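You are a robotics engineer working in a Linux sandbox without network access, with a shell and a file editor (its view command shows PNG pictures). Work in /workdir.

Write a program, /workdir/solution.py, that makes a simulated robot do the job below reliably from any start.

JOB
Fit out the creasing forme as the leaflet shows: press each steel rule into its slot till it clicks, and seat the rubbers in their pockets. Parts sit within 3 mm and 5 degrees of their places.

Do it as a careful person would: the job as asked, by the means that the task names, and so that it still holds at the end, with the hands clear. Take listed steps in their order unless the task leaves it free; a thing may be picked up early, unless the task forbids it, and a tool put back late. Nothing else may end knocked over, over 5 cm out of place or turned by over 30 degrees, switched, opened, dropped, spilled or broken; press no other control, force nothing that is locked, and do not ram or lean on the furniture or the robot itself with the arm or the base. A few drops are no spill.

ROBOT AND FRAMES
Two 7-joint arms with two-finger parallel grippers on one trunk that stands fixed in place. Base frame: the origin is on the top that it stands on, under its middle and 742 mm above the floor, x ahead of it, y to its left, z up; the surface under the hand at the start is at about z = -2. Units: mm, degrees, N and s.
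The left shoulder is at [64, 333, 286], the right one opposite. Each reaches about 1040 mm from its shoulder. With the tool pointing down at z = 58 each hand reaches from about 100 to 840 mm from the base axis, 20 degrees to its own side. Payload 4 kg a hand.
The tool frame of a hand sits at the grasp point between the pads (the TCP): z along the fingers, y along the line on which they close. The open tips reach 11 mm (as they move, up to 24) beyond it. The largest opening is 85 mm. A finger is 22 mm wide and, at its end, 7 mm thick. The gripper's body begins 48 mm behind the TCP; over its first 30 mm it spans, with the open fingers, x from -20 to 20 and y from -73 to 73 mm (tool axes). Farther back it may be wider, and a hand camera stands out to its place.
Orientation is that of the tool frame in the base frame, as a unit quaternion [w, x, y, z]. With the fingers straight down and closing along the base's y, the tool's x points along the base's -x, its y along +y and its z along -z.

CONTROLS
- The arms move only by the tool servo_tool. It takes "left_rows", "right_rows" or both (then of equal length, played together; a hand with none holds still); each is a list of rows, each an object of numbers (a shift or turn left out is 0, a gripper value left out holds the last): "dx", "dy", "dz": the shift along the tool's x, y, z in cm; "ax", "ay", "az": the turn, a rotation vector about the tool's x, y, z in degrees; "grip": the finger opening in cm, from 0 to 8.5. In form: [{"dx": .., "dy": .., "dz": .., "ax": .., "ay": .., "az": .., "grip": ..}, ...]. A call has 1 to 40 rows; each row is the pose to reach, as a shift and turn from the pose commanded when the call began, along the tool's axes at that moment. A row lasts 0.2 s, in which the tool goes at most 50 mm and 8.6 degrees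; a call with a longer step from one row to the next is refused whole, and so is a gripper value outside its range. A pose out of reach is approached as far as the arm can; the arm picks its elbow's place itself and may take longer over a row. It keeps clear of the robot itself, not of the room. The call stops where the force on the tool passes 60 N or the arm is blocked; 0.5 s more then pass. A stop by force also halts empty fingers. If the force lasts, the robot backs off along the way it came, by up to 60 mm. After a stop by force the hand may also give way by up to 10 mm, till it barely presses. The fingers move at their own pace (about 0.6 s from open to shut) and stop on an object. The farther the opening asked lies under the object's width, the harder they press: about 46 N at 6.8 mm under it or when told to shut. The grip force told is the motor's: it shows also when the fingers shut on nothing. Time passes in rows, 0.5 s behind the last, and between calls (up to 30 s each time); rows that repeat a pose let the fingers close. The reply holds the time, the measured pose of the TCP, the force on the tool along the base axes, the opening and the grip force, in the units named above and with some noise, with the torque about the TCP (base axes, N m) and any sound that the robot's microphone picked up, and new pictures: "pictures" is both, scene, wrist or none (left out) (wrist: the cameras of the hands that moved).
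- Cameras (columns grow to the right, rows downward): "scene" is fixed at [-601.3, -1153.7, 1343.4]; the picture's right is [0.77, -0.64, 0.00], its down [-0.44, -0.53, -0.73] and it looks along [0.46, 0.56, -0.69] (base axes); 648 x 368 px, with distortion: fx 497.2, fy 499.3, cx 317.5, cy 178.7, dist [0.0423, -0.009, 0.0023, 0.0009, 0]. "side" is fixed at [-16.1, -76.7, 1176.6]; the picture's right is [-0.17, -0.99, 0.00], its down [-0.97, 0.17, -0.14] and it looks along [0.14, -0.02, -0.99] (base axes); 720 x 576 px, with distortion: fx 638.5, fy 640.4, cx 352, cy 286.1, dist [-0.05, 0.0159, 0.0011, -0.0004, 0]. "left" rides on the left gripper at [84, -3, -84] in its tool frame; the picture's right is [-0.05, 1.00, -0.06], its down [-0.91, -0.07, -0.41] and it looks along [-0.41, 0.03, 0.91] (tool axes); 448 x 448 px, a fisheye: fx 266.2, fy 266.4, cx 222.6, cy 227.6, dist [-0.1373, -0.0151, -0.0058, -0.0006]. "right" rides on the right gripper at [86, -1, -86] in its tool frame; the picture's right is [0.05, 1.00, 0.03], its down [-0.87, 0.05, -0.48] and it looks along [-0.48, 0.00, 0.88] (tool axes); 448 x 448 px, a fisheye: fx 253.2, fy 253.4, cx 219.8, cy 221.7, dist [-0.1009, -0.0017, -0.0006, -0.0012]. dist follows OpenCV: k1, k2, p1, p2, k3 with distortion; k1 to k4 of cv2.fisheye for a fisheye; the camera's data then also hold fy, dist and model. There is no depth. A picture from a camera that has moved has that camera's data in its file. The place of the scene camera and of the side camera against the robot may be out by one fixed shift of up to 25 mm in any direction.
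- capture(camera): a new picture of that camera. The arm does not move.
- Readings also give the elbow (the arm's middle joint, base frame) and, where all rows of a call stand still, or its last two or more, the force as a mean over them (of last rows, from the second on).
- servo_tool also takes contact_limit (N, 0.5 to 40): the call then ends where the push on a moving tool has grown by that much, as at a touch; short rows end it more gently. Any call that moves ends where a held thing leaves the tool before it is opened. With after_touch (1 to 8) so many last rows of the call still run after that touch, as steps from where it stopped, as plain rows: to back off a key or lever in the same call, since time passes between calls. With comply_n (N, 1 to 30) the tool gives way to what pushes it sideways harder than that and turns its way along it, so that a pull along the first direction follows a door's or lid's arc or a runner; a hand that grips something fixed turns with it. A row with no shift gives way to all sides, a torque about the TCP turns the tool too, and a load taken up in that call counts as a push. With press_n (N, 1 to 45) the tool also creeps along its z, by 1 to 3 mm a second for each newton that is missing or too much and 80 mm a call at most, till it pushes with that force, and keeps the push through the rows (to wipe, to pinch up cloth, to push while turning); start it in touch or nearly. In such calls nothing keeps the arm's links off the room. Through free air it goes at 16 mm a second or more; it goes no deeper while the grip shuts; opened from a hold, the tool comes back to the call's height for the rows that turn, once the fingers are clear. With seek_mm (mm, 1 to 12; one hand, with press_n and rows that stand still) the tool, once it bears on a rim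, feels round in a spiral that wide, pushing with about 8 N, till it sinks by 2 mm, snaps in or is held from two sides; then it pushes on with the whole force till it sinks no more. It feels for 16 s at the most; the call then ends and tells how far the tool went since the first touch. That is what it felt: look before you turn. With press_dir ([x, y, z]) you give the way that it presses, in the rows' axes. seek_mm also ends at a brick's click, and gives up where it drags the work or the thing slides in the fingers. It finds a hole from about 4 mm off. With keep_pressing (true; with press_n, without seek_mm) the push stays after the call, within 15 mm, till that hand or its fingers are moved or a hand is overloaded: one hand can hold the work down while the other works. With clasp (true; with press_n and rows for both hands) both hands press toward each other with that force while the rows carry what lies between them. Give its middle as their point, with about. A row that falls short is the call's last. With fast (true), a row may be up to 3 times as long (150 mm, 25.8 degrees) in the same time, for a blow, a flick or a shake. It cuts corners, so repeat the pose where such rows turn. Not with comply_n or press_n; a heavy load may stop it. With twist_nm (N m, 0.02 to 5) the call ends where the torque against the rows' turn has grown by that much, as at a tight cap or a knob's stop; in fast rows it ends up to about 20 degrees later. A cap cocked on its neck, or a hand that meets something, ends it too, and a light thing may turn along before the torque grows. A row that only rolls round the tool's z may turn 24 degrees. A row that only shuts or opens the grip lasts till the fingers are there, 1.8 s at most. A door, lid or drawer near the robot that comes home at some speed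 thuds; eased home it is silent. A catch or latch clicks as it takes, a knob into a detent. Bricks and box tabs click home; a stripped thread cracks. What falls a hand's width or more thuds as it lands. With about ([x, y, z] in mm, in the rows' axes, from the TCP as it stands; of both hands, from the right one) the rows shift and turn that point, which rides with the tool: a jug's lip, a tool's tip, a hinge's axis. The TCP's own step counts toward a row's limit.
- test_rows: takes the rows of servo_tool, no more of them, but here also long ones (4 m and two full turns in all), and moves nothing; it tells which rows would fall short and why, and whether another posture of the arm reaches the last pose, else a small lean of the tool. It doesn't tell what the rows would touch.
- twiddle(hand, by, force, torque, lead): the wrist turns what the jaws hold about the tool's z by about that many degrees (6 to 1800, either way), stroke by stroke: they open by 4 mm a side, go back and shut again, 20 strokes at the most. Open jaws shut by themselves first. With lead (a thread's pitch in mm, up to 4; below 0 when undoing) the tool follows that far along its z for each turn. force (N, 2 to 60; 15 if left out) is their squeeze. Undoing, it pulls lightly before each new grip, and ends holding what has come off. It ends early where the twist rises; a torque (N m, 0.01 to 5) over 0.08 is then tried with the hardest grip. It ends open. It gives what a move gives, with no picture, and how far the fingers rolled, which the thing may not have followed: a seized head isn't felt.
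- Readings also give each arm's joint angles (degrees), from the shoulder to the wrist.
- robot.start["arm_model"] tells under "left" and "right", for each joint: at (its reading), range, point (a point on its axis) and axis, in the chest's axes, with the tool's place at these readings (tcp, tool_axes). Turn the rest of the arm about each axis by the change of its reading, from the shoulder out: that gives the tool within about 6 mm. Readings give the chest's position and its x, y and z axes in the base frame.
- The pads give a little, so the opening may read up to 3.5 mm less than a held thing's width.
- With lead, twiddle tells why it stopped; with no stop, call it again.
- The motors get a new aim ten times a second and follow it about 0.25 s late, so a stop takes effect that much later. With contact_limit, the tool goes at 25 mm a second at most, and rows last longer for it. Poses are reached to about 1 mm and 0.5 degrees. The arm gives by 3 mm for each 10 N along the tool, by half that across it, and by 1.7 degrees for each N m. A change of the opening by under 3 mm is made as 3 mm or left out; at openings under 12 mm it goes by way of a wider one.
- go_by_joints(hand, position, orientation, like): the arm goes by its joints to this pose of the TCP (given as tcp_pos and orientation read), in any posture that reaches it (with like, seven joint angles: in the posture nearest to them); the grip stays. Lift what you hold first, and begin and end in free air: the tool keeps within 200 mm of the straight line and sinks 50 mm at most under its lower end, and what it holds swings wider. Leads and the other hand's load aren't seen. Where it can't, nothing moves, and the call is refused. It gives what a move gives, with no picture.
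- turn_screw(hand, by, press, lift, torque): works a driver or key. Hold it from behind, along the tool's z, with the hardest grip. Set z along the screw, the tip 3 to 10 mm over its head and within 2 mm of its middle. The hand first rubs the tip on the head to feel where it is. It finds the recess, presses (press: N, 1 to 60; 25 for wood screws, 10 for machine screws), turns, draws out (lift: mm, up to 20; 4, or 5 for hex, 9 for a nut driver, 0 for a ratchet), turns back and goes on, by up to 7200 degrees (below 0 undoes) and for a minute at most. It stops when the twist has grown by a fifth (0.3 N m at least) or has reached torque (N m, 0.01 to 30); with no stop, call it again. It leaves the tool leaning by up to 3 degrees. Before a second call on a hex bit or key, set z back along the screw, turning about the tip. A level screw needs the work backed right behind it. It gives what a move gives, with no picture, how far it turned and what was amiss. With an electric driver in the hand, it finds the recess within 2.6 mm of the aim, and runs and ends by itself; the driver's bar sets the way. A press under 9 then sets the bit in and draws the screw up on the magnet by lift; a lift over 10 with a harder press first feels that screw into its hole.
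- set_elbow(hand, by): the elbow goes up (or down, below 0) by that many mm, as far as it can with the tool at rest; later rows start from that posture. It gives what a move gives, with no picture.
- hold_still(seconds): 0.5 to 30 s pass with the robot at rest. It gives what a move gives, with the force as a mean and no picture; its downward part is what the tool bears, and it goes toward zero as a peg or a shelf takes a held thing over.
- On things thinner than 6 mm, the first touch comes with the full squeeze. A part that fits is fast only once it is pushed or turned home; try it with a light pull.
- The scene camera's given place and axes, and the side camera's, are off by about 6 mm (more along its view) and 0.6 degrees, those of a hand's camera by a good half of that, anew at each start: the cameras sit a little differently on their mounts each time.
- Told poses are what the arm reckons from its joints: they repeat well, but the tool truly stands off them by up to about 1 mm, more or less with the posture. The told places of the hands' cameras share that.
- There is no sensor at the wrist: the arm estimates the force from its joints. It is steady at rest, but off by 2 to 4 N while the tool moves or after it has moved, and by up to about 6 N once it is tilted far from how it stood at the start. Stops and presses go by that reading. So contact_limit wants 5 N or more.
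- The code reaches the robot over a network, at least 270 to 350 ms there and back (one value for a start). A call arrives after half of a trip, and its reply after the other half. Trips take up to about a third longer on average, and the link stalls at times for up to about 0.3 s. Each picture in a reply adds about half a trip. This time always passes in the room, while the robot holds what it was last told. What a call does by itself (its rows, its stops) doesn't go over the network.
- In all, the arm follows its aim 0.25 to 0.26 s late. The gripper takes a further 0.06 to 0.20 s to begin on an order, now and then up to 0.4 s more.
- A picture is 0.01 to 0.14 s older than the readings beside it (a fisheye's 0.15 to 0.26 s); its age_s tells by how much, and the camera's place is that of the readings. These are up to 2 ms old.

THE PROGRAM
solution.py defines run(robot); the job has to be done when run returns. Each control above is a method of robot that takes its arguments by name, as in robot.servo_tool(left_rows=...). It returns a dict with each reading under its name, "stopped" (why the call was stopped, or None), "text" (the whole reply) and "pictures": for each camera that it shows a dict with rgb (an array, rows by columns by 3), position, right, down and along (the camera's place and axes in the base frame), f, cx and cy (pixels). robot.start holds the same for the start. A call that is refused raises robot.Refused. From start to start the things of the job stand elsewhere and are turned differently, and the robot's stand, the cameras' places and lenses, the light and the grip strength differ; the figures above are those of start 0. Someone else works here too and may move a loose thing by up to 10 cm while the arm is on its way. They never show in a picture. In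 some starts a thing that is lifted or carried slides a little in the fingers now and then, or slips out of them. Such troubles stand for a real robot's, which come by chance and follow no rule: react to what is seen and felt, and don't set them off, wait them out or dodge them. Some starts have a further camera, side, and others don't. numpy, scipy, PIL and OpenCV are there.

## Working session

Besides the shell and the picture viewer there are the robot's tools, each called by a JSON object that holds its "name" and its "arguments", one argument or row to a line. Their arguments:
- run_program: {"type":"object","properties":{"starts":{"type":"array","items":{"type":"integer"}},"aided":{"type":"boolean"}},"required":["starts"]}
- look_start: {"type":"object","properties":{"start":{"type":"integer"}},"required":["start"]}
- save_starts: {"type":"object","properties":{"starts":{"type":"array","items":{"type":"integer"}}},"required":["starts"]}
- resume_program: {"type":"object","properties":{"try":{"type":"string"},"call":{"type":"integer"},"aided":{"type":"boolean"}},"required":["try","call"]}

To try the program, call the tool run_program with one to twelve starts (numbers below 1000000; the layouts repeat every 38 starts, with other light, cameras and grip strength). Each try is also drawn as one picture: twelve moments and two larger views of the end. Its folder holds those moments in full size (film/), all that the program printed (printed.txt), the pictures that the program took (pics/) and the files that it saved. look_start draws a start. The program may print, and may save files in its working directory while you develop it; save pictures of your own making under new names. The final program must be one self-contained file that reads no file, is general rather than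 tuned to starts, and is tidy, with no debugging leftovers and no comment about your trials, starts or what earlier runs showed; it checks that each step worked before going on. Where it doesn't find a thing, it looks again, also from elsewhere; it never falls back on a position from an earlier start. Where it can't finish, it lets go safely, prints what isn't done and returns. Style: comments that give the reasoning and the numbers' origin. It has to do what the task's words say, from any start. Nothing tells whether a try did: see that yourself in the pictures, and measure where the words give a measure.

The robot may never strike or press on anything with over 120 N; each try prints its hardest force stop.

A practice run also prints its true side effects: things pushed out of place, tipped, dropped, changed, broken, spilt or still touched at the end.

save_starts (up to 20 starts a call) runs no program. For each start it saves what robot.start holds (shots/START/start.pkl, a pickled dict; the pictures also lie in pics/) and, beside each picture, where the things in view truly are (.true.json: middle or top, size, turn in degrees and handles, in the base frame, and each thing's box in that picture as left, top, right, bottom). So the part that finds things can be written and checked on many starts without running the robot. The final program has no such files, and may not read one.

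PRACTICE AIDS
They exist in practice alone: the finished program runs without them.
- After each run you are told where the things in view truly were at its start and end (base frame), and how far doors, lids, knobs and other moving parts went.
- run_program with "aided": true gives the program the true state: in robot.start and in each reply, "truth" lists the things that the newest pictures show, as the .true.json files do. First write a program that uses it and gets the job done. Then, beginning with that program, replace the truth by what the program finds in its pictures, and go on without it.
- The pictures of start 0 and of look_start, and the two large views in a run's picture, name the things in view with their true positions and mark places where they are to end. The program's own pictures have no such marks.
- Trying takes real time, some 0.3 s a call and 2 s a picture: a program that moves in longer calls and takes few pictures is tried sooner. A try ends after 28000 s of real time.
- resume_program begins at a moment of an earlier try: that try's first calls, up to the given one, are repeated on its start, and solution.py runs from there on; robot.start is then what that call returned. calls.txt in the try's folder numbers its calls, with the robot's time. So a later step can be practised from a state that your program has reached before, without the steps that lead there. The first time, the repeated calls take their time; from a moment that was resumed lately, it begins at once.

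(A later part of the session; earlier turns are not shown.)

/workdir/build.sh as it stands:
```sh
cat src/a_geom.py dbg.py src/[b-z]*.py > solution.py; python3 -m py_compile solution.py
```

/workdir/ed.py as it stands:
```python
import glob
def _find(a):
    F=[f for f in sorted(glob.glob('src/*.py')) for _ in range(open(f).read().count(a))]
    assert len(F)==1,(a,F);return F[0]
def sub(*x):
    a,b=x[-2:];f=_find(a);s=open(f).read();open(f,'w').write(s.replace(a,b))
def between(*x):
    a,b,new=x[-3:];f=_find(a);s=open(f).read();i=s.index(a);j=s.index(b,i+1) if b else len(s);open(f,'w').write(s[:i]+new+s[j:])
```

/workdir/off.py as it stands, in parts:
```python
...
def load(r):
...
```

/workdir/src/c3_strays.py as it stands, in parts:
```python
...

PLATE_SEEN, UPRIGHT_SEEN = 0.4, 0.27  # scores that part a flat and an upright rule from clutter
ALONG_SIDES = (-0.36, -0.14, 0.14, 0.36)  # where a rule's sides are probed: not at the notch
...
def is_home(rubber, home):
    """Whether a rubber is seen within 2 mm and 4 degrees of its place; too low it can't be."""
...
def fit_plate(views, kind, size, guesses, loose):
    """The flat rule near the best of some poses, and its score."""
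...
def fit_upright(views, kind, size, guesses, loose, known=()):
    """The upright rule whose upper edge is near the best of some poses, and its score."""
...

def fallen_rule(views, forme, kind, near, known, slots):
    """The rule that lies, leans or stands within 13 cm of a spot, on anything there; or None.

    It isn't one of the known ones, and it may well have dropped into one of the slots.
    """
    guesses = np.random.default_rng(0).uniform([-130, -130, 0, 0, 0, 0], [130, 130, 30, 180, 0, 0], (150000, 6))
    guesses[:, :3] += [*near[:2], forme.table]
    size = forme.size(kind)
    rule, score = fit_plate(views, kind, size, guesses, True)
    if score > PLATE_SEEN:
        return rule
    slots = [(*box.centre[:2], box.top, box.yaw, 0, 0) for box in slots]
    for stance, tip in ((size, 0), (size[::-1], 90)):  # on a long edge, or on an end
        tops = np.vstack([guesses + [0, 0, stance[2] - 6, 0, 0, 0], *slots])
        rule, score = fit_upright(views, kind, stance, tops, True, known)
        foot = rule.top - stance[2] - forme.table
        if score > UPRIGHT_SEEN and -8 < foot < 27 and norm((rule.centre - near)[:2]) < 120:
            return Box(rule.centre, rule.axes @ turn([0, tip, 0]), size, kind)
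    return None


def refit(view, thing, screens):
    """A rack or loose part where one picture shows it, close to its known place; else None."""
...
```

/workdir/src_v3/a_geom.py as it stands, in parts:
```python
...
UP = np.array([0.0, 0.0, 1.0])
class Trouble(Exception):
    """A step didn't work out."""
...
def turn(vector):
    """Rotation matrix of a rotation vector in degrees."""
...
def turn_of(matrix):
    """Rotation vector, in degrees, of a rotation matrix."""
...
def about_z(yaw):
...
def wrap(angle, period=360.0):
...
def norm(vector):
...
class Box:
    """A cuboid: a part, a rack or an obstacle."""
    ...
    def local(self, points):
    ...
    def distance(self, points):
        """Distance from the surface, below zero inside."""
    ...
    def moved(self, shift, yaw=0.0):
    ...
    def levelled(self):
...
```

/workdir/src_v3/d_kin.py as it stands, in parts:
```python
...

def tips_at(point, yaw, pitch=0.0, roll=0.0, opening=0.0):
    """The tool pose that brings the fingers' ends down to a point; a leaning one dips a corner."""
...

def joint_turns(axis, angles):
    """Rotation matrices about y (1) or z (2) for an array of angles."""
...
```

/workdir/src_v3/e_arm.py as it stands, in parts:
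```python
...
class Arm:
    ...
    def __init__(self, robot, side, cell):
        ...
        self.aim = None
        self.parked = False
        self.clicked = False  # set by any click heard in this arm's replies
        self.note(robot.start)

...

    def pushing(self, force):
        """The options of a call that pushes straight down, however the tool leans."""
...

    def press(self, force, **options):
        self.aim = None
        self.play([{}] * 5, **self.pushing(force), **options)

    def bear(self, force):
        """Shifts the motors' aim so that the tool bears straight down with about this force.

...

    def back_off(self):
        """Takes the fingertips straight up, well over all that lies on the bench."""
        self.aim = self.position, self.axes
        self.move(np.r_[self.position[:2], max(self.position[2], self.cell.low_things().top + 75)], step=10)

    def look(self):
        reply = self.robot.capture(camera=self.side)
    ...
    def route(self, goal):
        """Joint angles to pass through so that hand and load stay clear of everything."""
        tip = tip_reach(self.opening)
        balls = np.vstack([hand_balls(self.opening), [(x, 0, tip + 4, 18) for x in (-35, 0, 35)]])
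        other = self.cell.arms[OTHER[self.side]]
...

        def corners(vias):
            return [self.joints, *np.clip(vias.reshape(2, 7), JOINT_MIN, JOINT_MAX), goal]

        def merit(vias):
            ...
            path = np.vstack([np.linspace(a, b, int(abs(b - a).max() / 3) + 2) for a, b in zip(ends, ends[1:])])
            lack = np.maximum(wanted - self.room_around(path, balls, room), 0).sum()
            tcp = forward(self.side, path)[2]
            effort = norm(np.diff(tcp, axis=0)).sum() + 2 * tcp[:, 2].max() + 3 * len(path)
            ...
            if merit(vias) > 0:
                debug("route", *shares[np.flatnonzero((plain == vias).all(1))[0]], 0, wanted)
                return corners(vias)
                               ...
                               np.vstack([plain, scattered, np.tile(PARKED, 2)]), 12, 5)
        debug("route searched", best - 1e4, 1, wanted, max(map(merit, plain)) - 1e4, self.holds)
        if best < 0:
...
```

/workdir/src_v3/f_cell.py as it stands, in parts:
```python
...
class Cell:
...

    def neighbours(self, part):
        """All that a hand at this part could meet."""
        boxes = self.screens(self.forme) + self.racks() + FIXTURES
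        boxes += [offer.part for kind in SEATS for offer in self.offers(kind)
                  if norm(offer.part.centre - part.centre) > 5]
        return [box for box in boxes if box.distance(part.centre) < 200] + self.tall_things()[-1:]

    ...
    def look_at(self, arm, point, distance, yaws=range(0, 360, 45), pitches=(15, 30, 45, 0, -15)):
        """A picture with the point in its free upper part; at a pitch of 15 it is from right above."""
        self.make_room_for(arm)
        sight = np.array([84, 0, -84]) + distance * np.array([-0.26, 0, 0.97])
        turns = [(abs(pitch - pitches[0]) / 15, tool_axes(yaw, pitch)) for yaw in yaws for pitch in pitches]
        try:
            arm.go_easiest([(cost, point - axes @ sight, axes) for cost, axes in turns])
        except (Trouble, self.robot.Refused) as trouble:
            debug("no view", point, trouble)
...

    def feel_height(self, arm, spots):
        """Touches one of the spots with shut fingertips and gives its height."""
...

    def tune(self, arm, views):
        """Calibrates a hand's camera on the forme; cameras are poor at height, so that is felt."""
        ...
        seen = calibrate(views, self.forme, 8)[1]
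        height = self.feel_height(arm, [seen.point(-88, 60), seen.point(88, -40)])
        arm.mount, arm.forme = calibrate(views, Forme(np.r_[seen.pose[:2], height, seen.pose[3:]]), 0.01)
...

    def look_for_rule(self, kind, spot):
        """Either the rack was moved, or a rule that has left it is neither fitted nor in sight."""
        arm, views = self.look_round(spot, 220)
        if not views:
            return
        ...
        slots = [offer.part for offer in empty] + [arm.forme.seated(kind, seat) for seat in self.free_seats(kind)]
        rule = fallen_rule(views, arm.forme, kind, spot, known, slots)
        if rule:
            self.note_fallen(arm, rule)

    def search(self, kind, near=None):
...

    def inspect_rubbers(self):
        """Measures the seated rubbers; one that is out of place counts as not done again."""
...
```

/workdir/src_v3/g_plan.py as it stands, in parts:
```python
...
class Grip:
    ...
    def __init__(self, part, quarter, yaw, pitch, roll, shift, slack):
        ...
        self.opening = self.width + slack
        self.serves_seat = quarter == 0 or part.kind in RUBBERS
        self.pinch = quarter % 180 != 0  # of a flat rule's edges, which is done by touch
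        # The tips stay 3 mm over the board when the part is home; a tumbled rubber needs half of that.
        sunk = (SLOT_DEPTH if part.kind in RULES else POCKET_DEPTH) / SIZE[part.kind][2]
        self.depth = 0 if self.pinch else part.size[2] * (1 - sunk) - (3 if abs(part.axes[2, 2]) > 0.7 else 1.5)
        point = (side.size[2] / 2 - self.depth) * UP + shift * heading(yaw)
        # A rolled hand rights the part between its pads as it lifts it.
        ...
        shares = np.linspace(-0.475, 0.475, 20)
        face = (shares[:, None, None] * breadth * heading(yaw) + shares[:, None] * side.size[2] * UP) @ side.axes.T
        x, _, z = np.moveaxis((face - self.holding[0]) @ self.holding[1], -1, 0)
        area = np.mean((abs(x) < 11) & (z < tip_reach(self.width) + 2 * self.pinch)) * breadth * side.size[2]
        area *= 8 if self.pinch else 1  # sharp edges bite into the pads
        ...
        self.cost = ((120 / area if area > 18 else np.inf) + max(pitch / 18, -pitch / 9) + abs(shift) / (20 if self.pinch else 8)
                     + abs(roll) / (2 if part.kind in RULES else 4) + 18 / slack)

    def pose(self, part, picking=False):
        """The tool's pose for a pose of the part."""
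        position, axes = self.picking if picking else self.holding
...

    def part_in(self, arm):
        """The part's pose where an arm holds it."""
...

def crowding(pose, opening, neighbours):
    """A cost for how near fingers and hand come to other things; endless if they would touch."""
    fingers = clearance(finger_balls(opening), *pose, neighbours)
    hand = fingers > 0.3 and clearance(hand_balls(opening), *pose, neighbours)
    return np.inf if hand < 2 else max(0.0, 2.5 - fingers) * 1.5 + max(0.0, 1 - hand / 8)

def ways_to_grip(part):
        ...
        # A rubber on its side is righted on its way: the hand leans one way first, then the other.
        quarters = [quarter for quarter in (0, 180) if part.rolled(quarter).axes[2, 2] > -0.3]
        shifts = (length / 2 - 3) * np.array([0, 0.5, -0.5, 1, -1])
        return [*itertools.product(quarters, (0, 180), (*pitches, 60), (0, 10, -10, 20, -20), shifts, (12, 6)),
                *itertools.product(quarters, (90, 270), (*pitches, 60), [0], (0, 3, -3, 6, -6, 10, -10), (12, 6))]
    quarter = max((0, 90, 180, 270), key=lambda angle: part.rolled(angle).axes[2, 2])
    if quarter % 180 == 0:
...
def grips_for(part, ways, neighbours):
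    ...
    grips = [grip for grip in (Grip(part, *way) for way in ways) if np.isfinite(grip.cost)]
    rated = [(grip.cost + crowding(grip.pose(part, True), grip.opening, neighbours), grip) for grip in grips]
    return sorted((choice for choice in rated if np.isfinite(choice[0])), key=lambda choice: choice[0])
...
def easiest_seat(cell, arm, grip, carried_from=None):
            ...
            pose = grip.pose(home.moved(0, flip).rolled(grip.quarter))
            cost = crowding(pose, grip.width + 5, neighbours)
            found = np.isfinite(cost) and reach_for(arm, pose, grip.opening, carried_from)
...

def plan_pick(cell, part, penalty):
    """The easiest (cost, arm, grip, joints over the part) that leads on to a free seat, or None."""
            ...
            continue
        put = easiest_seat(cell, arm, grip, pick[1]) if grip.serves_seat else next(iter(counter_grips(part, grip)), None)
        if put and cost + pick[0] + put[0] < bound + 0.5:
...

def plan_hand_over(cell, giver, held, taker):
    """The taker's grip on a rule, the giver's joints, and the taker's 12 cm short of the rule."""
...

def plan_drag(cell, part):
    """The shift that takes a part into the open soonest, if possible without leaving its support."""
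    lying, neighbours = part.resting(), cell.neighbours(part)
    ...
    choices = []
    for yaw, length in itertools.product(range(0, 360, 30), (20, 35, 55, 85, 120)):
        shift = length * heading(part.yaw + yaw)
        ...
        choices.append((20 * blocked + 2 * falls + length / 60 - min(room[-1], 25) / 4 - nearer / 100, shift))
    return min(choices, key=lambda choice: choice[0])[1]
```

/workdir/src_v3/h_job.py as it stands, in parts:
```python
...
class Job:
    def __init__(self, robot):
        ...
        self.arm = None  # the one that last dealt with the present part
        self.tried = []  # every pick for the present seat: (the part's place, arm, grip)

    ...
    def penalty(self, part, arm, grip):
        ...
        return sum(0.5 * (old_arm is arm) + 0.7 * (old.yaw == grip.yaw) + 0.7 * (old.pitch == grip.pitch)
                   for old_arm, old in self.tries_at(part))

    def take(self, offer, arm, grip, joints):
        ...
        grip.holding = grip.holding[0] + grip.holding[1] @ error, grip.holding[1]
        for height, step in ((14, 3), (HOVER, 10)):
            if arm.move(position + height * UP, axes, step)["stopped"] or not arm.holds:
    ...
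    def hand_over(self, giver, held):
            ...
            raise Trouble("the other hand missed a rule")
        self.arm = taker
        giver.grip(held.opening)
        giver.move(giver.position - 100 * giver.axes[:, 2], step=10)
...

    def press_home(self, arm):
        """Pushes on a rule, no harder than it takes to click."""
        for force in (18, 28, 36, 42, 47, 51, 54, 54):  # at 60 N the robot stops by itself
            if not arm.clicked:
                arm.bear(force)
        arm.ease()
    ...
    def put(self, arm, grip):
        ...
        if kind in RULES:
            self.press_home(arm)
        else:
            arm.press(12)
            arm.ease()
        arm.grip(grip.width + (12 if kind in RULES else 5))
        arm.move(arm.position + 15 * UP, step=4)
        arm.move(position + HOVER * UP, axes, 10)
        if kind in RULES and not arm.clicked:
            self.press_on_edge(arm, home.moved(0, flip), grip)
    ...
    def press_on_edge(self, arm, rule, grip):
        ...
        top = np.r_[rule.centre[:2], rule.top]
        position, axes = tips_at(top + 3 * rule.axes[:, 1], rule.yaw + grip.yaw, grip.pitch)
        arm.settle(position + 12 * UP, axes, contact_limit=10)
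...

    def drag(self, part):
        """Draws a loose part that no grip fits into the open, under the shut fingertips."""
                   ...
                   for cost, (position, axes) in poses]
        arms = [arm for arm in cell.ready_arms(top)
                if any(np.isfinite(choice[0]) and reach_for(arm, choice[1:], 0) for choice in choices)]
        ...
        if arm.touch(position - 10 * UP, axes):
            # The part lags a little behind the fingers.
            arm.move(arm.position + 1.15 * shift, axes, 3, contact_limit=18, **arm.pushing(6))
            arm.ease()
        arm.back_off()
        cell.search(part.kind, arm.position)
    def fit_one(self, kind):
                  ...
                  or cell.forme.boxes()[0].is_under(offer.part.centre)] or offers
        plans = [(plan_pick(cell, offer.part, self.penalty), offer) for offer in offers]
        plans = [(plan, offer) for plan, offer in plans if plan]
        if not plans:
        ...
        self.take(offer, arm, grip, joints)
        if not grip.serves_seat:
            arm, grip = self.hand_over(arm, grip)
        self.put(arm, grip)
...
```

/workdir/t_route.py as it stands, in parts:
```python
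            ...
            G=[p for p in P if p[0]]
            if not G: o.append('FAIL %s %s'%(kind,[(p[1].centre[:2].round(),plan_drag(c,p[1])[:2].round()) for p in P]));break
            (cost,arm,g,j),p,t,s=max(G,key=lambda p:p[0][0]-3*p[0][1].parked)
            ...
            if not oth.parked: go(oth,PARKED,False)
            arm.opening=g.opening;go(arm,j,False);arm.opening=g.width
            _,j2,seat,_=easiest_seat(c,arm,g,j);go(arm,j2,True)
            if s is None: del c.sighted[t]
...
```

```bash
cd /workdir && cat > p4.py <<'E'
from ed import *
sub('0.4, 0.27','0.4, 0.34')
between('def fallen_rule(','def refit(','''def fallen_rule(views, forme, kind, near, known, slots):
    """The likeliest rule within 13 cm of a spot, and its score as a share of a sure one's.

    It lies, leans or stands on anything there, maybe in one of the slots, and isn't a known one.
    """
    guesses = np.random.default_rng(0).uniform([-130, -130, 0, 0, 0, 0], [130, 130, 30, 180, 0, 0], (150000, 6))
    guesses[:, :3] += [*near[:2], forme.table]
    size = forme.size(kind)
    best, score = fit_plate(views, kind, size, guesses, True)
    sureness = score / PLATE_SEEN
    slots = [(*box.centre[:2], box.top, box.yaw, 0, 0) for box in slots]
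    for stance, tip in ((size, 0), (size[::-1], 90)):  # on a long edge, or on an end
        if sureness > 1:
            break
        tops = np.vstack([guesses + [0, 0, stance[2] - 6, 0, 0, 0], *slots])
        rule, score = fit_upright(views, kind, stance, tops, True, known)
        if score / UPRIGHT_SEEN > sureness and -8 < rule.top - stance[2] - forme.table < 27:
            best, sureness = Box(rule.centre, rule.axes @ turn([0, tip, 0]), size, kind), score / UPRIGHT_SEEN
    return best, sureness


''')
sub('''    def look_for_rule(self, kind, spot):
        """Either the rack was moved, or a rule that has left it is neither fitted nor in sight."""
        arm, views = self.look_round(spot, 220)
''','''    def look_for_rule(self, kind, spot, hunch=None):
        """Either the rack was moved, or a rule that has left it is neither fitted nor in sight.

        A faint or far sighting is only a hunch, until a closer look bears it out.
        """
        arm, views = self.look_round(spot, 190 if hunch else 220)
''')
sub('''        rule = fallen_rule(views, arm.forme, kind, spot, known, slots)
        if rule:
            self.note_fallen(arm, rule)
''','''        rule, sureness = fallen_rule(views, arm.forme, kind, spot, known, slots)
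        borne_out = hunch and norm(rule.centre - hunch.centre) < 5
        if sureness > (0.85 if borne_out else 1) and norm((rule.centre - spot)[:2]) < 80:
            self.note_fallen(arm, rule)
        elif sureness > 0.75 and not hunch:
            self.look_for_rule(kind, rule.centre, rule)
''')
# --- route: real load, separate margins
sub('''        self.parked = False
        self.clicked''','''        self.parked = False
        self.load = []  # balls that fill out the part that was last gripped
        self.clicked''')
between('''        tip = tip_reach(self.opening)
        balls = np.vstack''','        def corners(vias)','''        tips = [(0, sign * (self.opening / 2 + 4), tip_reach(self.opening) - 6, 13) for sign in (1, -1)]
        balls = np.vstack([hand_balls(self.opening), *tips, *(self.load if self.holds else [])])
        other = self.cell.arms[OTHER[self.side]]
        rooms = self.cell.tall_things() + body(other.side, other.joints), [self.cell.low_things()]
        # The way needn't be any clearer than its ends are.
        margins = [min(20, self.room_around(np.array([self.joints, goal]), balls, room).min() - 3) for room in rooms]

''')
sub('''            lack = np.maximum(wanted - self.room_around(path, balls, room), 0).sum()
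''','''            lack = sum(np.maximum(margin - self.room_around(path, balls, room), 0).sum()
                       for margin, room in zip(margins, rooms))
''')
sub('0]], 0, wanted)','0]], 0, np.array(margins))');sub('1e4, 1, wanted,','1e4, 1, np.array(margins),')
# --- release
sub('''    def back_off(self):''','''    def release(self, opening):
        """Lets go of a part that stands on something. A sideways strain would fling the fingers at it."""
        for _ in range(5):
            if norm(self.force[:2]) > 3:
                self.bear(3)
        self.grip(opening)
        self.move(self.position + 60 * UP, step=31)

    def back_off(self):''')
sub('''        """Pushes on a rule, no harder than it takes to click."""
        for force in (18, 28, 36, 42, 47, 51, 54, 54):  # at 60 N the robot stops by itself
            if not arm.clicked:
''','''        """Pushes on a rule till it clicks, or till the fingers slip on past where they should end."""
        for force in (18, 28, 36, 42, 47, 51, 54, 54):  # at 60 N the robot stops by itself
            if not arm.clicked and arm.position[2] > position[2] - 2.5:
''')
sub('def press_home(self, arm):','def press_home(self, arm, position):')
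sub('''            self.press_home(arm)
        else:''','''            self.press_home(arm, position)
        else:''')
sub('''            self.press_home(arm)
        arm.move''','''            self.press_home(arm, position)
        arm.move''')
sub('''        arm.grip(grip.width + (12 if kind in RULES else 5))
        arm.move(arm.position + 15 * UP, step=4)
        arm.move(position + HOVER * UP, axes, 10)
''','''        arm.release(grip.width + (12 if kind in RULES else 5))
''')
sub('top + 3 * rule.axes[:, 1]','top + 2.5 * rule.axes[:, 1]')
E
python3 p4.py; python3 lg.py 026_start16 1870 1896 | cut -c1-120; grep -c press_on_edge runs/024*/log.txt
```

```text
1870 l bear<press_home<put [349.5 131.6 42.1] y-93.0 t1 g 2.4 31 F [-4 3 29]
1871 l bear<press_home<put [349.4 131.6 42.] y-93.0 t1 g 2.4 31 F [-4 3 37]
1872 l bear<press_home<put [349.4 131.6 41.9] y-93.0 t1 g 2.4 30 F [-4 2 41]
1873 l bear<press_home<put [349.3 131.7 41.9] y-93.0 t2 g 2.4 31 F [-4 2 46]
1874 l bear<press_home<put [349.6 131.6 41.9] y-93.0 t2 g 2.4 31 F [-5 3 51]
1875 l bear<press_home<put [349.3 131.6 41.8] y-93.0 t2 g 2.4 31 F [-3 2 52]
1876 l bear<press_home<put [349. 131.5 41.] y-93.0 t2 g 2.4 31 F [-3 2 53]
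1877 l press<ease<press_home [348.9 132.4 41.1] y-93.3 t2 g 2.4 31 F [4 -3 4]
1878 l bear<press_home<put [348.9 132.3 41.1] y-93.2 t2 g 2.4 31 F [3 -3 2]
1879 l grip<put<_test_put [349. 132.3 41.] y-93.2 t2 g 14.0 0 F [-1 2 0]
1880 l move<put<_test_put [344.8 135.3 53.6] y-93.2 t1 g 14.0 0 F [-2 1 -1]
1881 l move<put<_test_put [350.1 133.7 101.8] y-93.2 t0 g 14.0 0 F [-3 2 -1]
1882 l grip<press_on_edge<put [350.2 133.8 101.4] y-93.2 t0 g 0.0 30 F [-2 2 0]
1883 l move<settle<press_on_edge [347.2 134.1 64.1] y-93.3 t0 g 0.0 30 F [-2 2 2]
1884 l move<touch<press_on_edge [347.2 133.8 52.2] y-93.2 t0 g 0.0 29 F [-2 1 1] TOUCH
1885 l bear<press_home<press_on_edge [348.2 133.6 51.9] y-93.2 t1 g 0.0 30 F [-3 2 17]
1886 l bear<press_home<press_on_edge [347.5 133.8 51.8] y-93.2 t1 g 0.0 30 F [-4 3 25]
1887 l bear<press_home<press_on_edge [348.4 133.6 51.6] y-93.2 t1 g 0.0 30 F [-3 5 36]
1888 l bear<press_home<press_on_edge [348.3 133.6 51.6] y-93.2 t1 g 0.0 30 F [-3 3 41]
1889 l bear<press_home<press_on_edge [348.3 133.6 51.5] y-93.2 t1 g 0.0 30 F [-5 2 48]
1890 l bear<press_home<press_on_edge [348.2 133.7 51.5] y-93.2 t1 g 0.0 29 F [-5 2 50]
1891 l bear<press_home<press_on_edge [347.5 133.7 51.3] y-93.2 t1 g 0.0 30 F [-4 2 52]
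1892 l bear<press_home<press_on_edge [347.4 133.7 51.3] y-93.2 t1 g 0.0 30 F [-3 2 54]
1893 l press<ease<press_home [341. 138.1 49.1] y-93.2 t0 g 0.0 30 F [-3 2 -1]
1894 l bear<press_home<press_on_edge [341. 138.1 48.2] y-93.2 t0 g 0.0 30 F [-3 2 0]
1895 l move<press_on_edge<put [347. 134.3 111.6] y-93.2 t0 g 0.0 29 F [-4 2 0]
!! Setback with a medium rule: a rule doesn't click, so it is taken to be upside down
1896 l move<back_off<let_go [346.9 134.1 111.6] y-93.2 t0 g 0.0 30 F [-4 2 0]
runs/024_start0/log.txt:0
runs/024_start11/log.txt:0
runs/024_start12/log.txt:0
runs/024_start13/log.txt:0
runs/024_start3/log.txt:0
runs/024_start6/log.txt:0
runs/024_start8/log.txt:0
runs/024_start9/log.txt:0
```

```bash
cd /workdir && python3 lg.py 026_start16 2613 2628 | cut -c1-170; grep -h -i "refus" runs/026*/calls.txt | cut -c1-250 | sed 's/^[0-9 .]*s //' | sort | uniq -c | sort -rn | head -5; python3 - <<'E'
from off import *
Ls=pickle.load(open('layouts.pkl','rb'));P=[];B=[]
for i,l in Ls.items():
    f=Forme(l['forme']);B.append(((-f.origin)@about_z(f.yaw))[:2].round())
    P+=[(Box(*b).centre-f.origin)@about_z(f.yaw) for b in l['things'] if b[3] in RUBBERS]
print(np.percentile(P,[0,2,10,50,90,98,100],axis=0).T);print(np.array(B).T)
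E
```

```text
2613 r go_by_joints<leg<travel [74.4 0. 84.1] y176.1 t45 g 84.8 0 F [1 0 0]
2614 picture 730 look_at<look_round<look_for_rule
# route searched -801.7291764464135 1 -38.01351189294398 -13297.978351123726 False
2615 r go_by_joints<leg<travel [11.6 -124.1 91.1] y-156.8 t33 g 84.8 0 F [0 -1 1]
# REFUSED [-61.72 -83.72 33.42] [38.63 29.42 -25.9 145. -40.02 27.99 175.] [100.51 31. -19.41 145. -76.68 -9.49 84.64]
# REFUSED [-28.52 -86.99 53.12] [38.63 29.42 -25.9 145. -40.02 27.99 175.] [69.57 30.21 -22.66 145. -58.35 9.25 129.82]
2616 r go_by_joints<leg<leg [-7.7 -100.2 70.7] y-179.2 t26 g 84.8 0 F [2 -1 0]
# REFUSED [-28.52 -86.99 53.12] [54.1 29.81 -24.28 145. -49.19 18.62 152.41] [69.57 30.21 -22.66 145. -58.35 9.25 129.82]
# REFUSED [-18.38 -92.69 61.41] [54.1 29.81 -24.28 145. -49.19 18.62 152.41] [61.84 30.01 -23.47 145. -53.77 13.94 141.11]
2617 r move<settle<leg [-13.8 -96.4 66.4] y175.5 t25 g 84.8 0 F [1 0 2]
2618 r move<settle<leg [-13.7 -96.4 66.3] y175.5 t25 g 84.8 0 F [1 -1 2]
2619 r move<settle<leg [-13.6 -96.4 66.3] y175.5 t25 g 84.8 0 F [1 -1 2]
# no view [-35.76 8.33 11.76] the arm falls short of a pose
# plate [-52.65 -32.81 12.13 141.1 5.8 30.78] 0.24019718
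# edge [-166.57 -49.24 52.31 23.39 -15.55 0.] 0.40601885
# route searched -1930.540404986059 1 -13.535744966945995 -12585.618593030627 False
# REFUSED [113.71 -230.02 150.11] [52.2 31.6 -31.5 145. -41.8 13. 136.6] [16.58 -1.57 -31.28 145. -6.63 47.78 114.28]
2620 r go_by_joints<leg<leg [52.2 -133.6 115.2] y168.5 t21 g 84.8 0 F [0 -1 2]
# REFUSED [113.71 -230.02 150.11] [34.39 15.02 -31.39 145. -24.22 30.39 125.44] [16.58 -1.57 -31.28 145. -6.63 47.78 114.28]
2621 r go_by_joints<leg<leg [85. -175.5 132.4] y163.3 t16 g 84.8 0 F [-1 0 0]
# REFUSED [113.71 -230.02 150.11] [25.48 6.73 -31.34 145. -15.43 39.08 119.86] [16.58 -1.57 -31.28 145. -6.63 47.78 114.28]
2622 r move<settle<leg [107. -217.1 145.8] y158.0 t12 g 84.8 0 F [0 -2 1]
2623 r move<settle<leg [108.2 -217.4 145.9] y158.0 t13 g 84.8 0 F [0 -2 1]
2624 r move<settle<leg [108.1 -217.4 145.9] y158.0 t13 g 84.8 0 F [0 -2 1]
# TEST FAILED short the arm falls short of a pose
2625 r move<back_off<let_go [108.1 -217.4 145.9] y158.0 t13 g 84.8 0 F [0 -2 1]
# PLAN red right [406.24 -341.15 5.32] [0. 0. 1.] 0 0 0 [0. 0. 21.94] 24.850843337290254
2626 r grip<take [107.9 -217.5 146.4] y158.0 t13 g 25.2 0 F [0 -1 0]
2627 r go_by_joints<leg<travel [406.2 -341. 86.8] y71.7 t0 g 25.2 0 F [1 -2 2]
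2628 picture 731 take
# SEEN [-0.31 -0.82 0.] -0.010511285649741353 1.0 0.023395631958255794
[[-280.23 -267.74 -197.66    6.74  162.48  255.89  281.07]
 [-473.73 -424.32 -304.59  200.98  395.02  453.12  466.62]
 [ -10.77  -10.77  -10.77   -9.84   -9.36   -9.23   -9.23]]
[[-282. -358.    0. -358. -344. -351. -294. -314. -328. -333. -352. -329. -348. -324. -336. -340. -299. -326. -356. -366. -341. -318. -288. -300. -273. -305. -357. -338.]
 [  48.  -94.  513.  -14. -107.   18.   30.   44.   34.   87.  -95.  -91.  -36.    3.   65.  -52.  -69.   33.  -19.  -13.   82.   21. -102.   53.   20.  -93.   62.  -29.]]
```

```bash
cd /workdir && cat > p4.py <<'E'
from ed import *
sub('np.clip(vias.reshape(2, 7), JOINT_MIN, JOINT_MAX)','np.clip(vias.reshape(2, 7), least, most)')
sub('''
        def corners(vias):
''','''        # The robot refuses postures at the very ends of its joints.
        least, most = np.min([JOINT_MIN + 6, self.joints, goal], 0), np.max([JOINT_MAX - 6, self.joints, goal], 0)

        def corners(vias):
''')
sub('''        self.make_room_for(arm)
        sight =''','''        sight =''')
sub('''        try:
            arm.go_easiest([(cost, point''','''        try:
            self.make_room_for(arm)
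            arm.go_easiest([(cost, point''')
sub('''    def neighbours(self, part):
        """All that a hand at this part could meet."""
''','''    def neighbours(self, part, reach=200):
        """All that a hand at this part could meet."""
''')
sub('box.distance(part.centre) < 200]','box.distance(part.centre) < reach]')
sub('''        self.serves_seat = quarter == 0 or part.kind in RUBBERS
        self.pinch = quarter % 180 != 0  # of a flat rule's edges, which is done by touch
''','''        self.height = side.size[2]
        # Only a rubber that stood upright sits squarely enough in the fingers for its pocket.
        self.serves_seat = quarter == 0 if part.kind in RULES else abs(part.axes[2, 2]) > 0.99
        self.pinch = part.kind in RULES and quarter % 180 != 0  # of a flat rule's edges, by touch
''')
sub("part.size[2] * (1 - sunk) - (3 if abs(part.axes[2, 2]) > 0.7 else 1.5)","self.height * (1 - sunk) - (3 if abs(part.axes[2, 2]) > 0.7 else 1.5)")
sub("point = (side.size[2] / 2 - self.depth)","point = (self.height / 2 - self.depth)")
sub("shares[:, None] * side.size[2] * UP)","shares[:, None] * self.height * UP)")
sub("* breadth * side.size[2]","* breadth * self.height")
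sub('''+ 18 / slack)
''','''+ 18 / slack)
        if part.kind in RUBBERS and not self.serves_seat:
            self.cost += DETOUR * (2 if quarter % 180 else 1)
''')
sub('''well over all that lies on the bench


class Grip''','''well over all that lies on the bench
DETOUR = 12.0  # the cost of setting a rubber down on the way, as much as that of a very poor grip


class Grip''')
sub('''    def part_in(self, arm):''','''    def load(self):
        """Balls in the tool frame that fill out the held part."""
        line = np.linspace(-0.5, 0.5, 5)[:, None] * [self.size[0] - 12, 0, 0]
        return np.c_[(line - self.holding[0]) @ self.holding[1], np.full(5, 14)]

    def crowding_at(self, part, neighbours):
        """The fingers need room both open and shut; in a pinch they may sink further than planned."""
        return crowding(self.pose(part, True), neighbours, self.opening + 2 * self.pinch, self.width)

    def part_in(self, arm):''')
sub('''def crowding(pose, opening, neighbours):''','''def crowding(pose, neighbours, *openings):''')
sub('''    fingers = clearance(finger_balls(opening), *pose, neighbours)
    hand = fingers > 0.3 and clearance(hand_balls(opening), *pose, neighbours)
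''','''    fingers = clearance(np.vstack([*map(finger_balls, openings)]), *pose, neighbours)
    hand = fingers > 0.3 and clearance(hand_balls(openings[0]), *pose, neighbours)
''')
sub("crowding(grip.pose(part, True), grip.opening, neighbours), grip)","grip.crowding_at(part, neighbours), grip)")
sub("crowding(pose, grip.width + 5, neighbours)","crowding(pose, neighbours, grip.width + 5)")
sub('''        quarters = [quarter for quarter in (0, 180) if part.rolled(quarter).axes[2, 2] > -0.3]
''','''        # Without room for that, it is first lifted out as it lies.
        quarters = [quarter for quarter, least in ((0, -0.3), (180, -0.3), (90, 0.5), (270, 0.5))
                    if part.rolled(quarter).axes[2, 2] > least]
''')
sub('''    quarter = max((0, 90, 180, 270), key''','''    if abs(part.axes[2, 0]) > 0.7:  # a rule on its end is taken beside its foot, for the other hand
        return itertools.product([180], (0, 180), (90, 70, -90, -70), [0], (length / 2 - 14, 14 - length / 2), [12])
    quarter = max((0, 90, 180, 270), key''')
between('''        put = easiest_seat(cell, arm, grip, pick[1]) if''','def plan_hand_over','''        cost += pick[0] + onward_cost(cell, arm, grip, part, pick[1])
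        if cost < bound + 0.5:
            best = cost, arm, grip, pick[1]
    return best


''')
sub('def plan_pick(','''def onward_cost(cell, arm, grip, part, joints):
    """What it costs to get a gripped part to a seat, to the other hand or onto the bench."""
    if part.kind in RULES and not grip.serves_seat:
        return min((cost for cost, _ in counter_grips(part, grip)), default=np.inf)
    if not grip.serves_seat:
        return 0.0
    found = easiest_seat(cell, arm, grip, joints)
    return found[0] if found else np.inf if part.kind in RULES else DETOUR


def plan_pick(''')
sub('def plan_drag(cell, part):','''def plan_setting_aside(cell, arm, grip):
    """Rows of cost, position and axes for the tool that stand its rubber on an open bit of bench."""
    neighbours = cell.neighbours(grip.part_in(arm), np.inf)
    spots = np.array([cell.forme.point(x, y, -BOARD_THICKNESS)
                      for x in range(-240, 161, 40) for y in range(-440, 441, 40)])
    room = np.min([thing.distance(spots) for thing in neighbours if thing.top > cell.forme.table + 1], 0)
    stretch = norm((spots - SHOULDER @ MIRROR[arm.side])[:, :2])
    costs = np.maximum(100 - room, 0) / 10 + abs(stretch - 420) / 100 + norm(spots - arm.position) / 300
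    poses = [(costs[n], grip.pose(Box(spots[n] + grip.height / 2 * UP, about_z(yaw), grip.size).rolled(-grip.quarter)))
             for n in costs.argsort()[:12] for yaw in range(0, 360, 45)]
    return [(cost + crowding(pose, neighbours, grip.opening), *pose) for cost, pose in poses]


def plan_drag(cell, part, failed):''')
sub('''"""The shift that takes a part into the open soonest, if possible without leaving its support."""''',
    '''"""The shift that best takes a part to where a grip fits, or the next best after failed ones."""''')
sub('(20, 35, 55, 85, 120)','(10, 20, 35, 55, 85, 120)')
sub('''    return min(choices, key=lambda choice: choice[0])[1]
''','''    shifts = [shift for _, shift in sorted(choices, key=lambda choice: choice[0])]
    grips = [grip for _, grip in grips_for(part, ways_to_grip(part), cell.tall_things()[-1:])]
    useful = (shift for shift in shifts[:24]
              if any(np.isfinite(grip.crowding_at(part.moved(shift), neighbours)) for grip in grips))
    return next(itertools.islice(itertools.chain(useful, shifts), failed, None))
''')
sub('''                   for old_arm, old in self.tries_at(part))''','''                   for old_arm, old in self.tries_at(part) if old)''')
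sub("# every pick for the present seat: (the part's place, arm, grip)","# every try for the present seat: (the part's place, arm, grip or None for a drag)")
sub('''        for height, step in ((14, 3)''','''        arm.load = grip.load()
        for height, step in ((14, 3)''')
sub('''        self.arm = taker
''','''        self.arm, taker.load = taker, grip.load()
''')
between('    def drag(self, part):','        arms = [arm for arm in cell.ready_arms(top)','''    def set_aside(self, arm, grip):
        """Puts a rubber down in the open, where it can be gripped afresh."""
        position, axes = arm.go_easiest(plan_setting_aside(self.cell, arm, grip), HOVER)
        debug("ASIDE", position)
        arm.settle(position + 10 * UP, axes, contact_limit=10)
        arm.touch(position - 4 * UP, axes)
        arm.release(grip.opening)
        self.cell.search(grip.kind, grip.part_in(arm).centre)

    def drag(self, part):
        """Draws a loose part that no grip fits into the open, under the shut fingertips."""
        cell, neighbours = self.cell, self.cell.neighbours(part)
        shift = plan_drag(cell, part, sum(grip is None for _, grip in self.tries_at(part)))
        self.tried.append((part.centre, None, None))
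        debug("DRAG", part.centre, part.axes[2], shift)
        top = part.centre + UP / max(abs(part.axes[2]) / part.size * 2)
        sides = np.delete(part.axes * part.size, abs(part.axes[2] / part.size).argmax(), axis=1)
        poses = [(pitch / 10 + 6 * norm(shares), tips_at(top + sides @ shares, part.yaw + yaw, pitch))
                 for shares in itertools.product((0.1, -0.1, 0.35, -0.35), (0, 0.2, -0.2))
                 for yaw in range(0, 360, 45) for pitch in (0, 20, 45)]
        choices = [(cost + crowding((position + UP, axes), neighbours, 0), position, axes)
                   for cost, (position, axes) in poses]
''')
sub('''            # The part lags a little behind the fingers.
            arm.move(arm.position + 1.15 * shift, axes, 3, contact_limit=18, **arm.pushing(6))
            arm.ease()
''','''            arm.bear(6)
            arm.move(arm.aim[0] + 1.15 * shift, step=3, contact_limit=15)  # the part lags a little
''')
between('    def pushing(self, force):','    def bear(self','''    def press(self, force, **options):
        """Pushes straight down, however the tool leans."""
        self.aim = None
        self.play([{}] * 5, press_n=force, press_dir=(-self.axes[2]).tolist(), **options)

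''')
sub('''        plans = [(plan_pick(cell, offer.part, self.penalty), offer) for offer in offers]
''','''        # A loose part that has got away three times at one place is better tried at another.
        plans = [(plan_pick(cell, offer.part, self.penalty), offer) for offer in offers
                 if offer.slot or len(self.tries_at(offer.part)) % 4 < 3]
''')
sub('''        if not grip.serves_seat:
            arm, grip = self.hand_over''','''        if kind in RUBBERS and not (grip.serves_seat and easiest_seat(cell, arm, grip)):
            return self.set_aside(arm, grip)
        if not grip.serves_seat:
            arm, grip = self.hand_over''')
E
python3 p4.py && sed -i 's/plan_drag(c,p\[1\])/plan_drag(c,p[1],0)/; s/arm.opening=g.width$/arm.opening=g.width;arm.load=g.load()/; s/_,j2,seat,_=easiest_seat(c,arm,g,j);go(arm,j2,True)/es=easiest_seat(c,arm,g,j)\n            if not es: o.append("ASIDE");break\n            _,j2,seat,_=es;go(arm,j2,True)/' t_route.py && sh build.sh && (timeout 570 python3 -u t_route.py $(seq 0 13) > o1.txt 2>&1 & timeout 570 python3 -u t_route.py $(seq 14 27) > o2.txt 2>&1; wait); cat o1.txt o2.txt | cut -c1-200
```

```text
0 33s RRRR|.Lm8(-20)LLL|*Rs8(45)LL.L|LL.RR|RR| [135. 112. 110. 108. 108.] 1 True
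1 21s LLLL|LLLL|LLLL|.*LLLR|RL| [110.  99.  98.  98.  98.] 0 True
2 13s Rl11(10)Rl8(0)RR|RLLL|LLLL|Rr8(E45)RRL|LR| [183. 134. 106. 105. 105.] 2 True
3 16s LLLL|LLLL|LLLL|LRr7(-20)L*L|LL| [112. 103. 103. 102. 102.] 0 True
4 13s LLLL|LLLL|LLLL|Lr10(E-10)LLR|RL| [172. 109. 107. 107. 107.] 1 True
5 16s RRRR|RLLL|LLLR|RR*LL|LR| [161. 127. 105. 100. 100.] 2 True
6 25s RRRR|.LLLL|LLLL|.RRRR|RL| [118. 118. 102. 102. 102.] 2 True
7 27s RRRR|.Lm12(45)LLL|L*Rs8(45)LL|LLRR|RR| [139. 107. 102. 102. 102.] 1 True
8 13s RRRR|RRRR|RRRR|RRRL|LL| [108. 107. 106. 105. 105.] 0 True
9 25s RRRR|RLLL|LLLR|.*RRRL|LR| [126. 117. 107. 106. 106.] 2 True
10 14s RRRR|Lm8(45)RRR|RRLL|LLRFAIL red [(array([475., -45.]), array([ -54., -107.]))]|RL| [113. 111. 111. 110. 110.] 0 True
11 18s LLLR|RRRR|RRRR|*Lr9(E-10)LLL|LL| [124. 123. 122. 113. 111.] 3 True
12 14s LLRR|RRLL|LLLL|LLLR|RR| [131. 107. 107. 106. 106.] 1 True
13 14s RRRR|RRRR|RRRR|RRRR|RL| [104. 102. 102. 102. 102.] 0 True
14 31s RRRR|*Rm8(45).LLL|LRRR|*Lr8(E-30)LLL|LR| [165. 132. 121. 120. 119.] 5 True
15 17s LLLL|.RRRR|RRRR|RRRR|RL| [102. 101. 101. 101. 101.] 0 True
16 12s LLRR|RLLL|LLLL|LLLR|RL| [130. 129. 115. 107. 106.] 2 True
17 19s LLLL|LLLL|*Rs10(45)LLL|LRRR|RR| [140. 107. 102. 102. 102.] 1 True
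18 11s RRRR|RRRR|RRRL|LLLL|LL| [124. 103. 103. 103. 102.] 1 True
19 12s LLRR|RRRL|LLLL|LLLL|LR| [122. 105. 104. 104. 104.] 1 True
20 22s R.LLL|RRRR|RRRR|RRRL|L*R| [140. 103. 102. 100. 100.] 1 True
21 25s RRRR|.*Lm9(45)LLL|LLLL|LLLR|RR| [129. 106. 105. 103. 103.] 1 True
22 43s *L.RRR|LLLL|LLLL|.*L*LLR|L*L| [161. 127. 125. 120. 118.] 4 True
23 18s RRRR|RLLL|LLLR|Rr7(45)RRR|R.L| [100.  98.  98.  98.  98.] 0 True
24 26s RRRR|RLLL|LLLL|.Lr8(E-30)LLR|L*L| [115. 113. 111. 105. 104.] 0 True
25 13s LRRR|RRRL|LLLL|LLLL|LL| [122. 116.  99.  99.  99.] 2 True
26 17s LLLL|LRRR|RRRR|RL*LL|LR| [108.  99.  99.  99.  99.] 0 True
27 17s LLLL|LLLR|RRRR|RRRL|L.R| [179. 123. 109. 107. 107.] 2 True
```

```bash
cd /workdir && cat > p4.py <<'E'
from ed import *
sub('''def joint_turns(''','''def poking(point, yaw, pitch):
    """The tool pose that brings the lowest part of the shut fingertips to a point."""
    axes = tool_axes(yaw, pitch)
    return point - axes @ [-11 * np.sign(pitch), 0, tip_reach(0)], axes


def joint_turns(''')
sub('def tips_at(point, yaw, pitch=0.0, roll=0.0, opening=0.0):','def tips_at(point, yaw, pitch, roll, opening):')
sub('tips_at(top + 2.5 *','poking(top + 2.5 *');sub('tips_at(top + sides','poking(top + sides')
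between('    def feel_height(','    def tune(','''    def feel_height(self, arm, spots, yaw=0.0):
        """Touches one of the spots with the shut fingertips, best at that yaw; tells how far up it is."""
        self.make_room_for(arm)
        arm.grip(0)
        position, axes = arm.go_easiest([(pitch / 5 + abs(wrap(swing, 180)) / 90, *poking(spot, yaw + swing, pitch))
                                         for spot in spots for swing in range(0, 360, 45) for pitch in (0, 20, 40)], 65)
        arm.settle(position + 12 * UP, axes)
        if not arm.touch(position - 12 * UP, axes):
            raise Trouble("the fingers don't meet the forme")
        rise = arm.position[2] - position[2]
        arm.move(position + 65 * UP, axes)
        return rise

''')
sub('height = self.feel_height(arm, [seen','height = seen.origin[2] + self.feel_height(arm, [seen')
between('    def inspect_rubbers(self):','','''    def stands_proud(self, kind, seat):
        """Whether a rubber is felt to rest on its pocket's rim, which lifts its top by 1.5 mm or more."""
        for arm in self.ready_arms(self.filled[seat].centre):
            home = arm.forme.seated(kind, seat)
            try:
                rise = self.feel_height(arm, [np.r_[home.centre[:2], home.top]], home.yaw)
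                debug("FELT", seat, rise)
                return rise > 1.3
            except (Trouble, self.robot.Refused):
                arm.back_off()
        return False

    def inspect_rubbers(self):
        """Measures the seated rubbers by eye and by touch; one that is off counts as not done again."""
        arm, views = self.look_round(self.forme.origin, 250)
        for seat, part in list(self.filled.items()) if views else []:
            if part.kind in RUBBERS:
                home = arm.forme.seated(part.kind, seat)
                rubber, share = fit_outline(views, home, self.screens(arm.forme, part), (4, 2, 2), True)
                debug("INSPECT", seat, share, home.local(rubber.centre), turn_of(home.axes.T @ rubber.axes))
                if share < 0.55 or not is_home(rubber.levelled(), home):
                    del self.filled[seat]
                    self.search(part.kind, home.centre)
                if seat in self.filled and self.stands_proud(part.kind, seat):
                    del self.filled[seat]
                    self.record(arm, rubber)
''')
E
python3 p4.py && sh build.sh && python3 lg.py 024_start6 0 60 feel_h | head
```

```text
18 l grip<feel_height<tune [284.1 -63. 122.4] y72.8 t0 g 0.0 69 F [0 0 -1]
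20 l move<feel_height<tune [372.5 -76.9 48.1] y45.0 t0 g 0.0 69 F [0 0 0]
21 l move<touch<feel_height [372.3 -76.9 36.4] y45.2 t0 g 0.0 69 F [0 0 1] TOUCH
22 l move<feel_height<tune [371.9 -76.8 111.4] y44.7 t0 g 0.0 70 F [0 -1 0]
40 r grip<feel_height<tune [315.3 -58.2 122.5] y141.9 t0 g 0.0 62 F [-1 -1 0]
42 r move<feel_height<tune [372.2 -75.8 47.4] y135.1 t0 g 0.0 62 F [0 0 0]
43 r move<touch<feel_height [372.6 -76.2 36.7] y135.1 t0 g 0.0 63 F [0 -1 0] TOUCH
44 r move<feel_height<tune [372.6 -76. 111.1] y135.0 t0 g 0.0 62 F [0 -2 -1]
```

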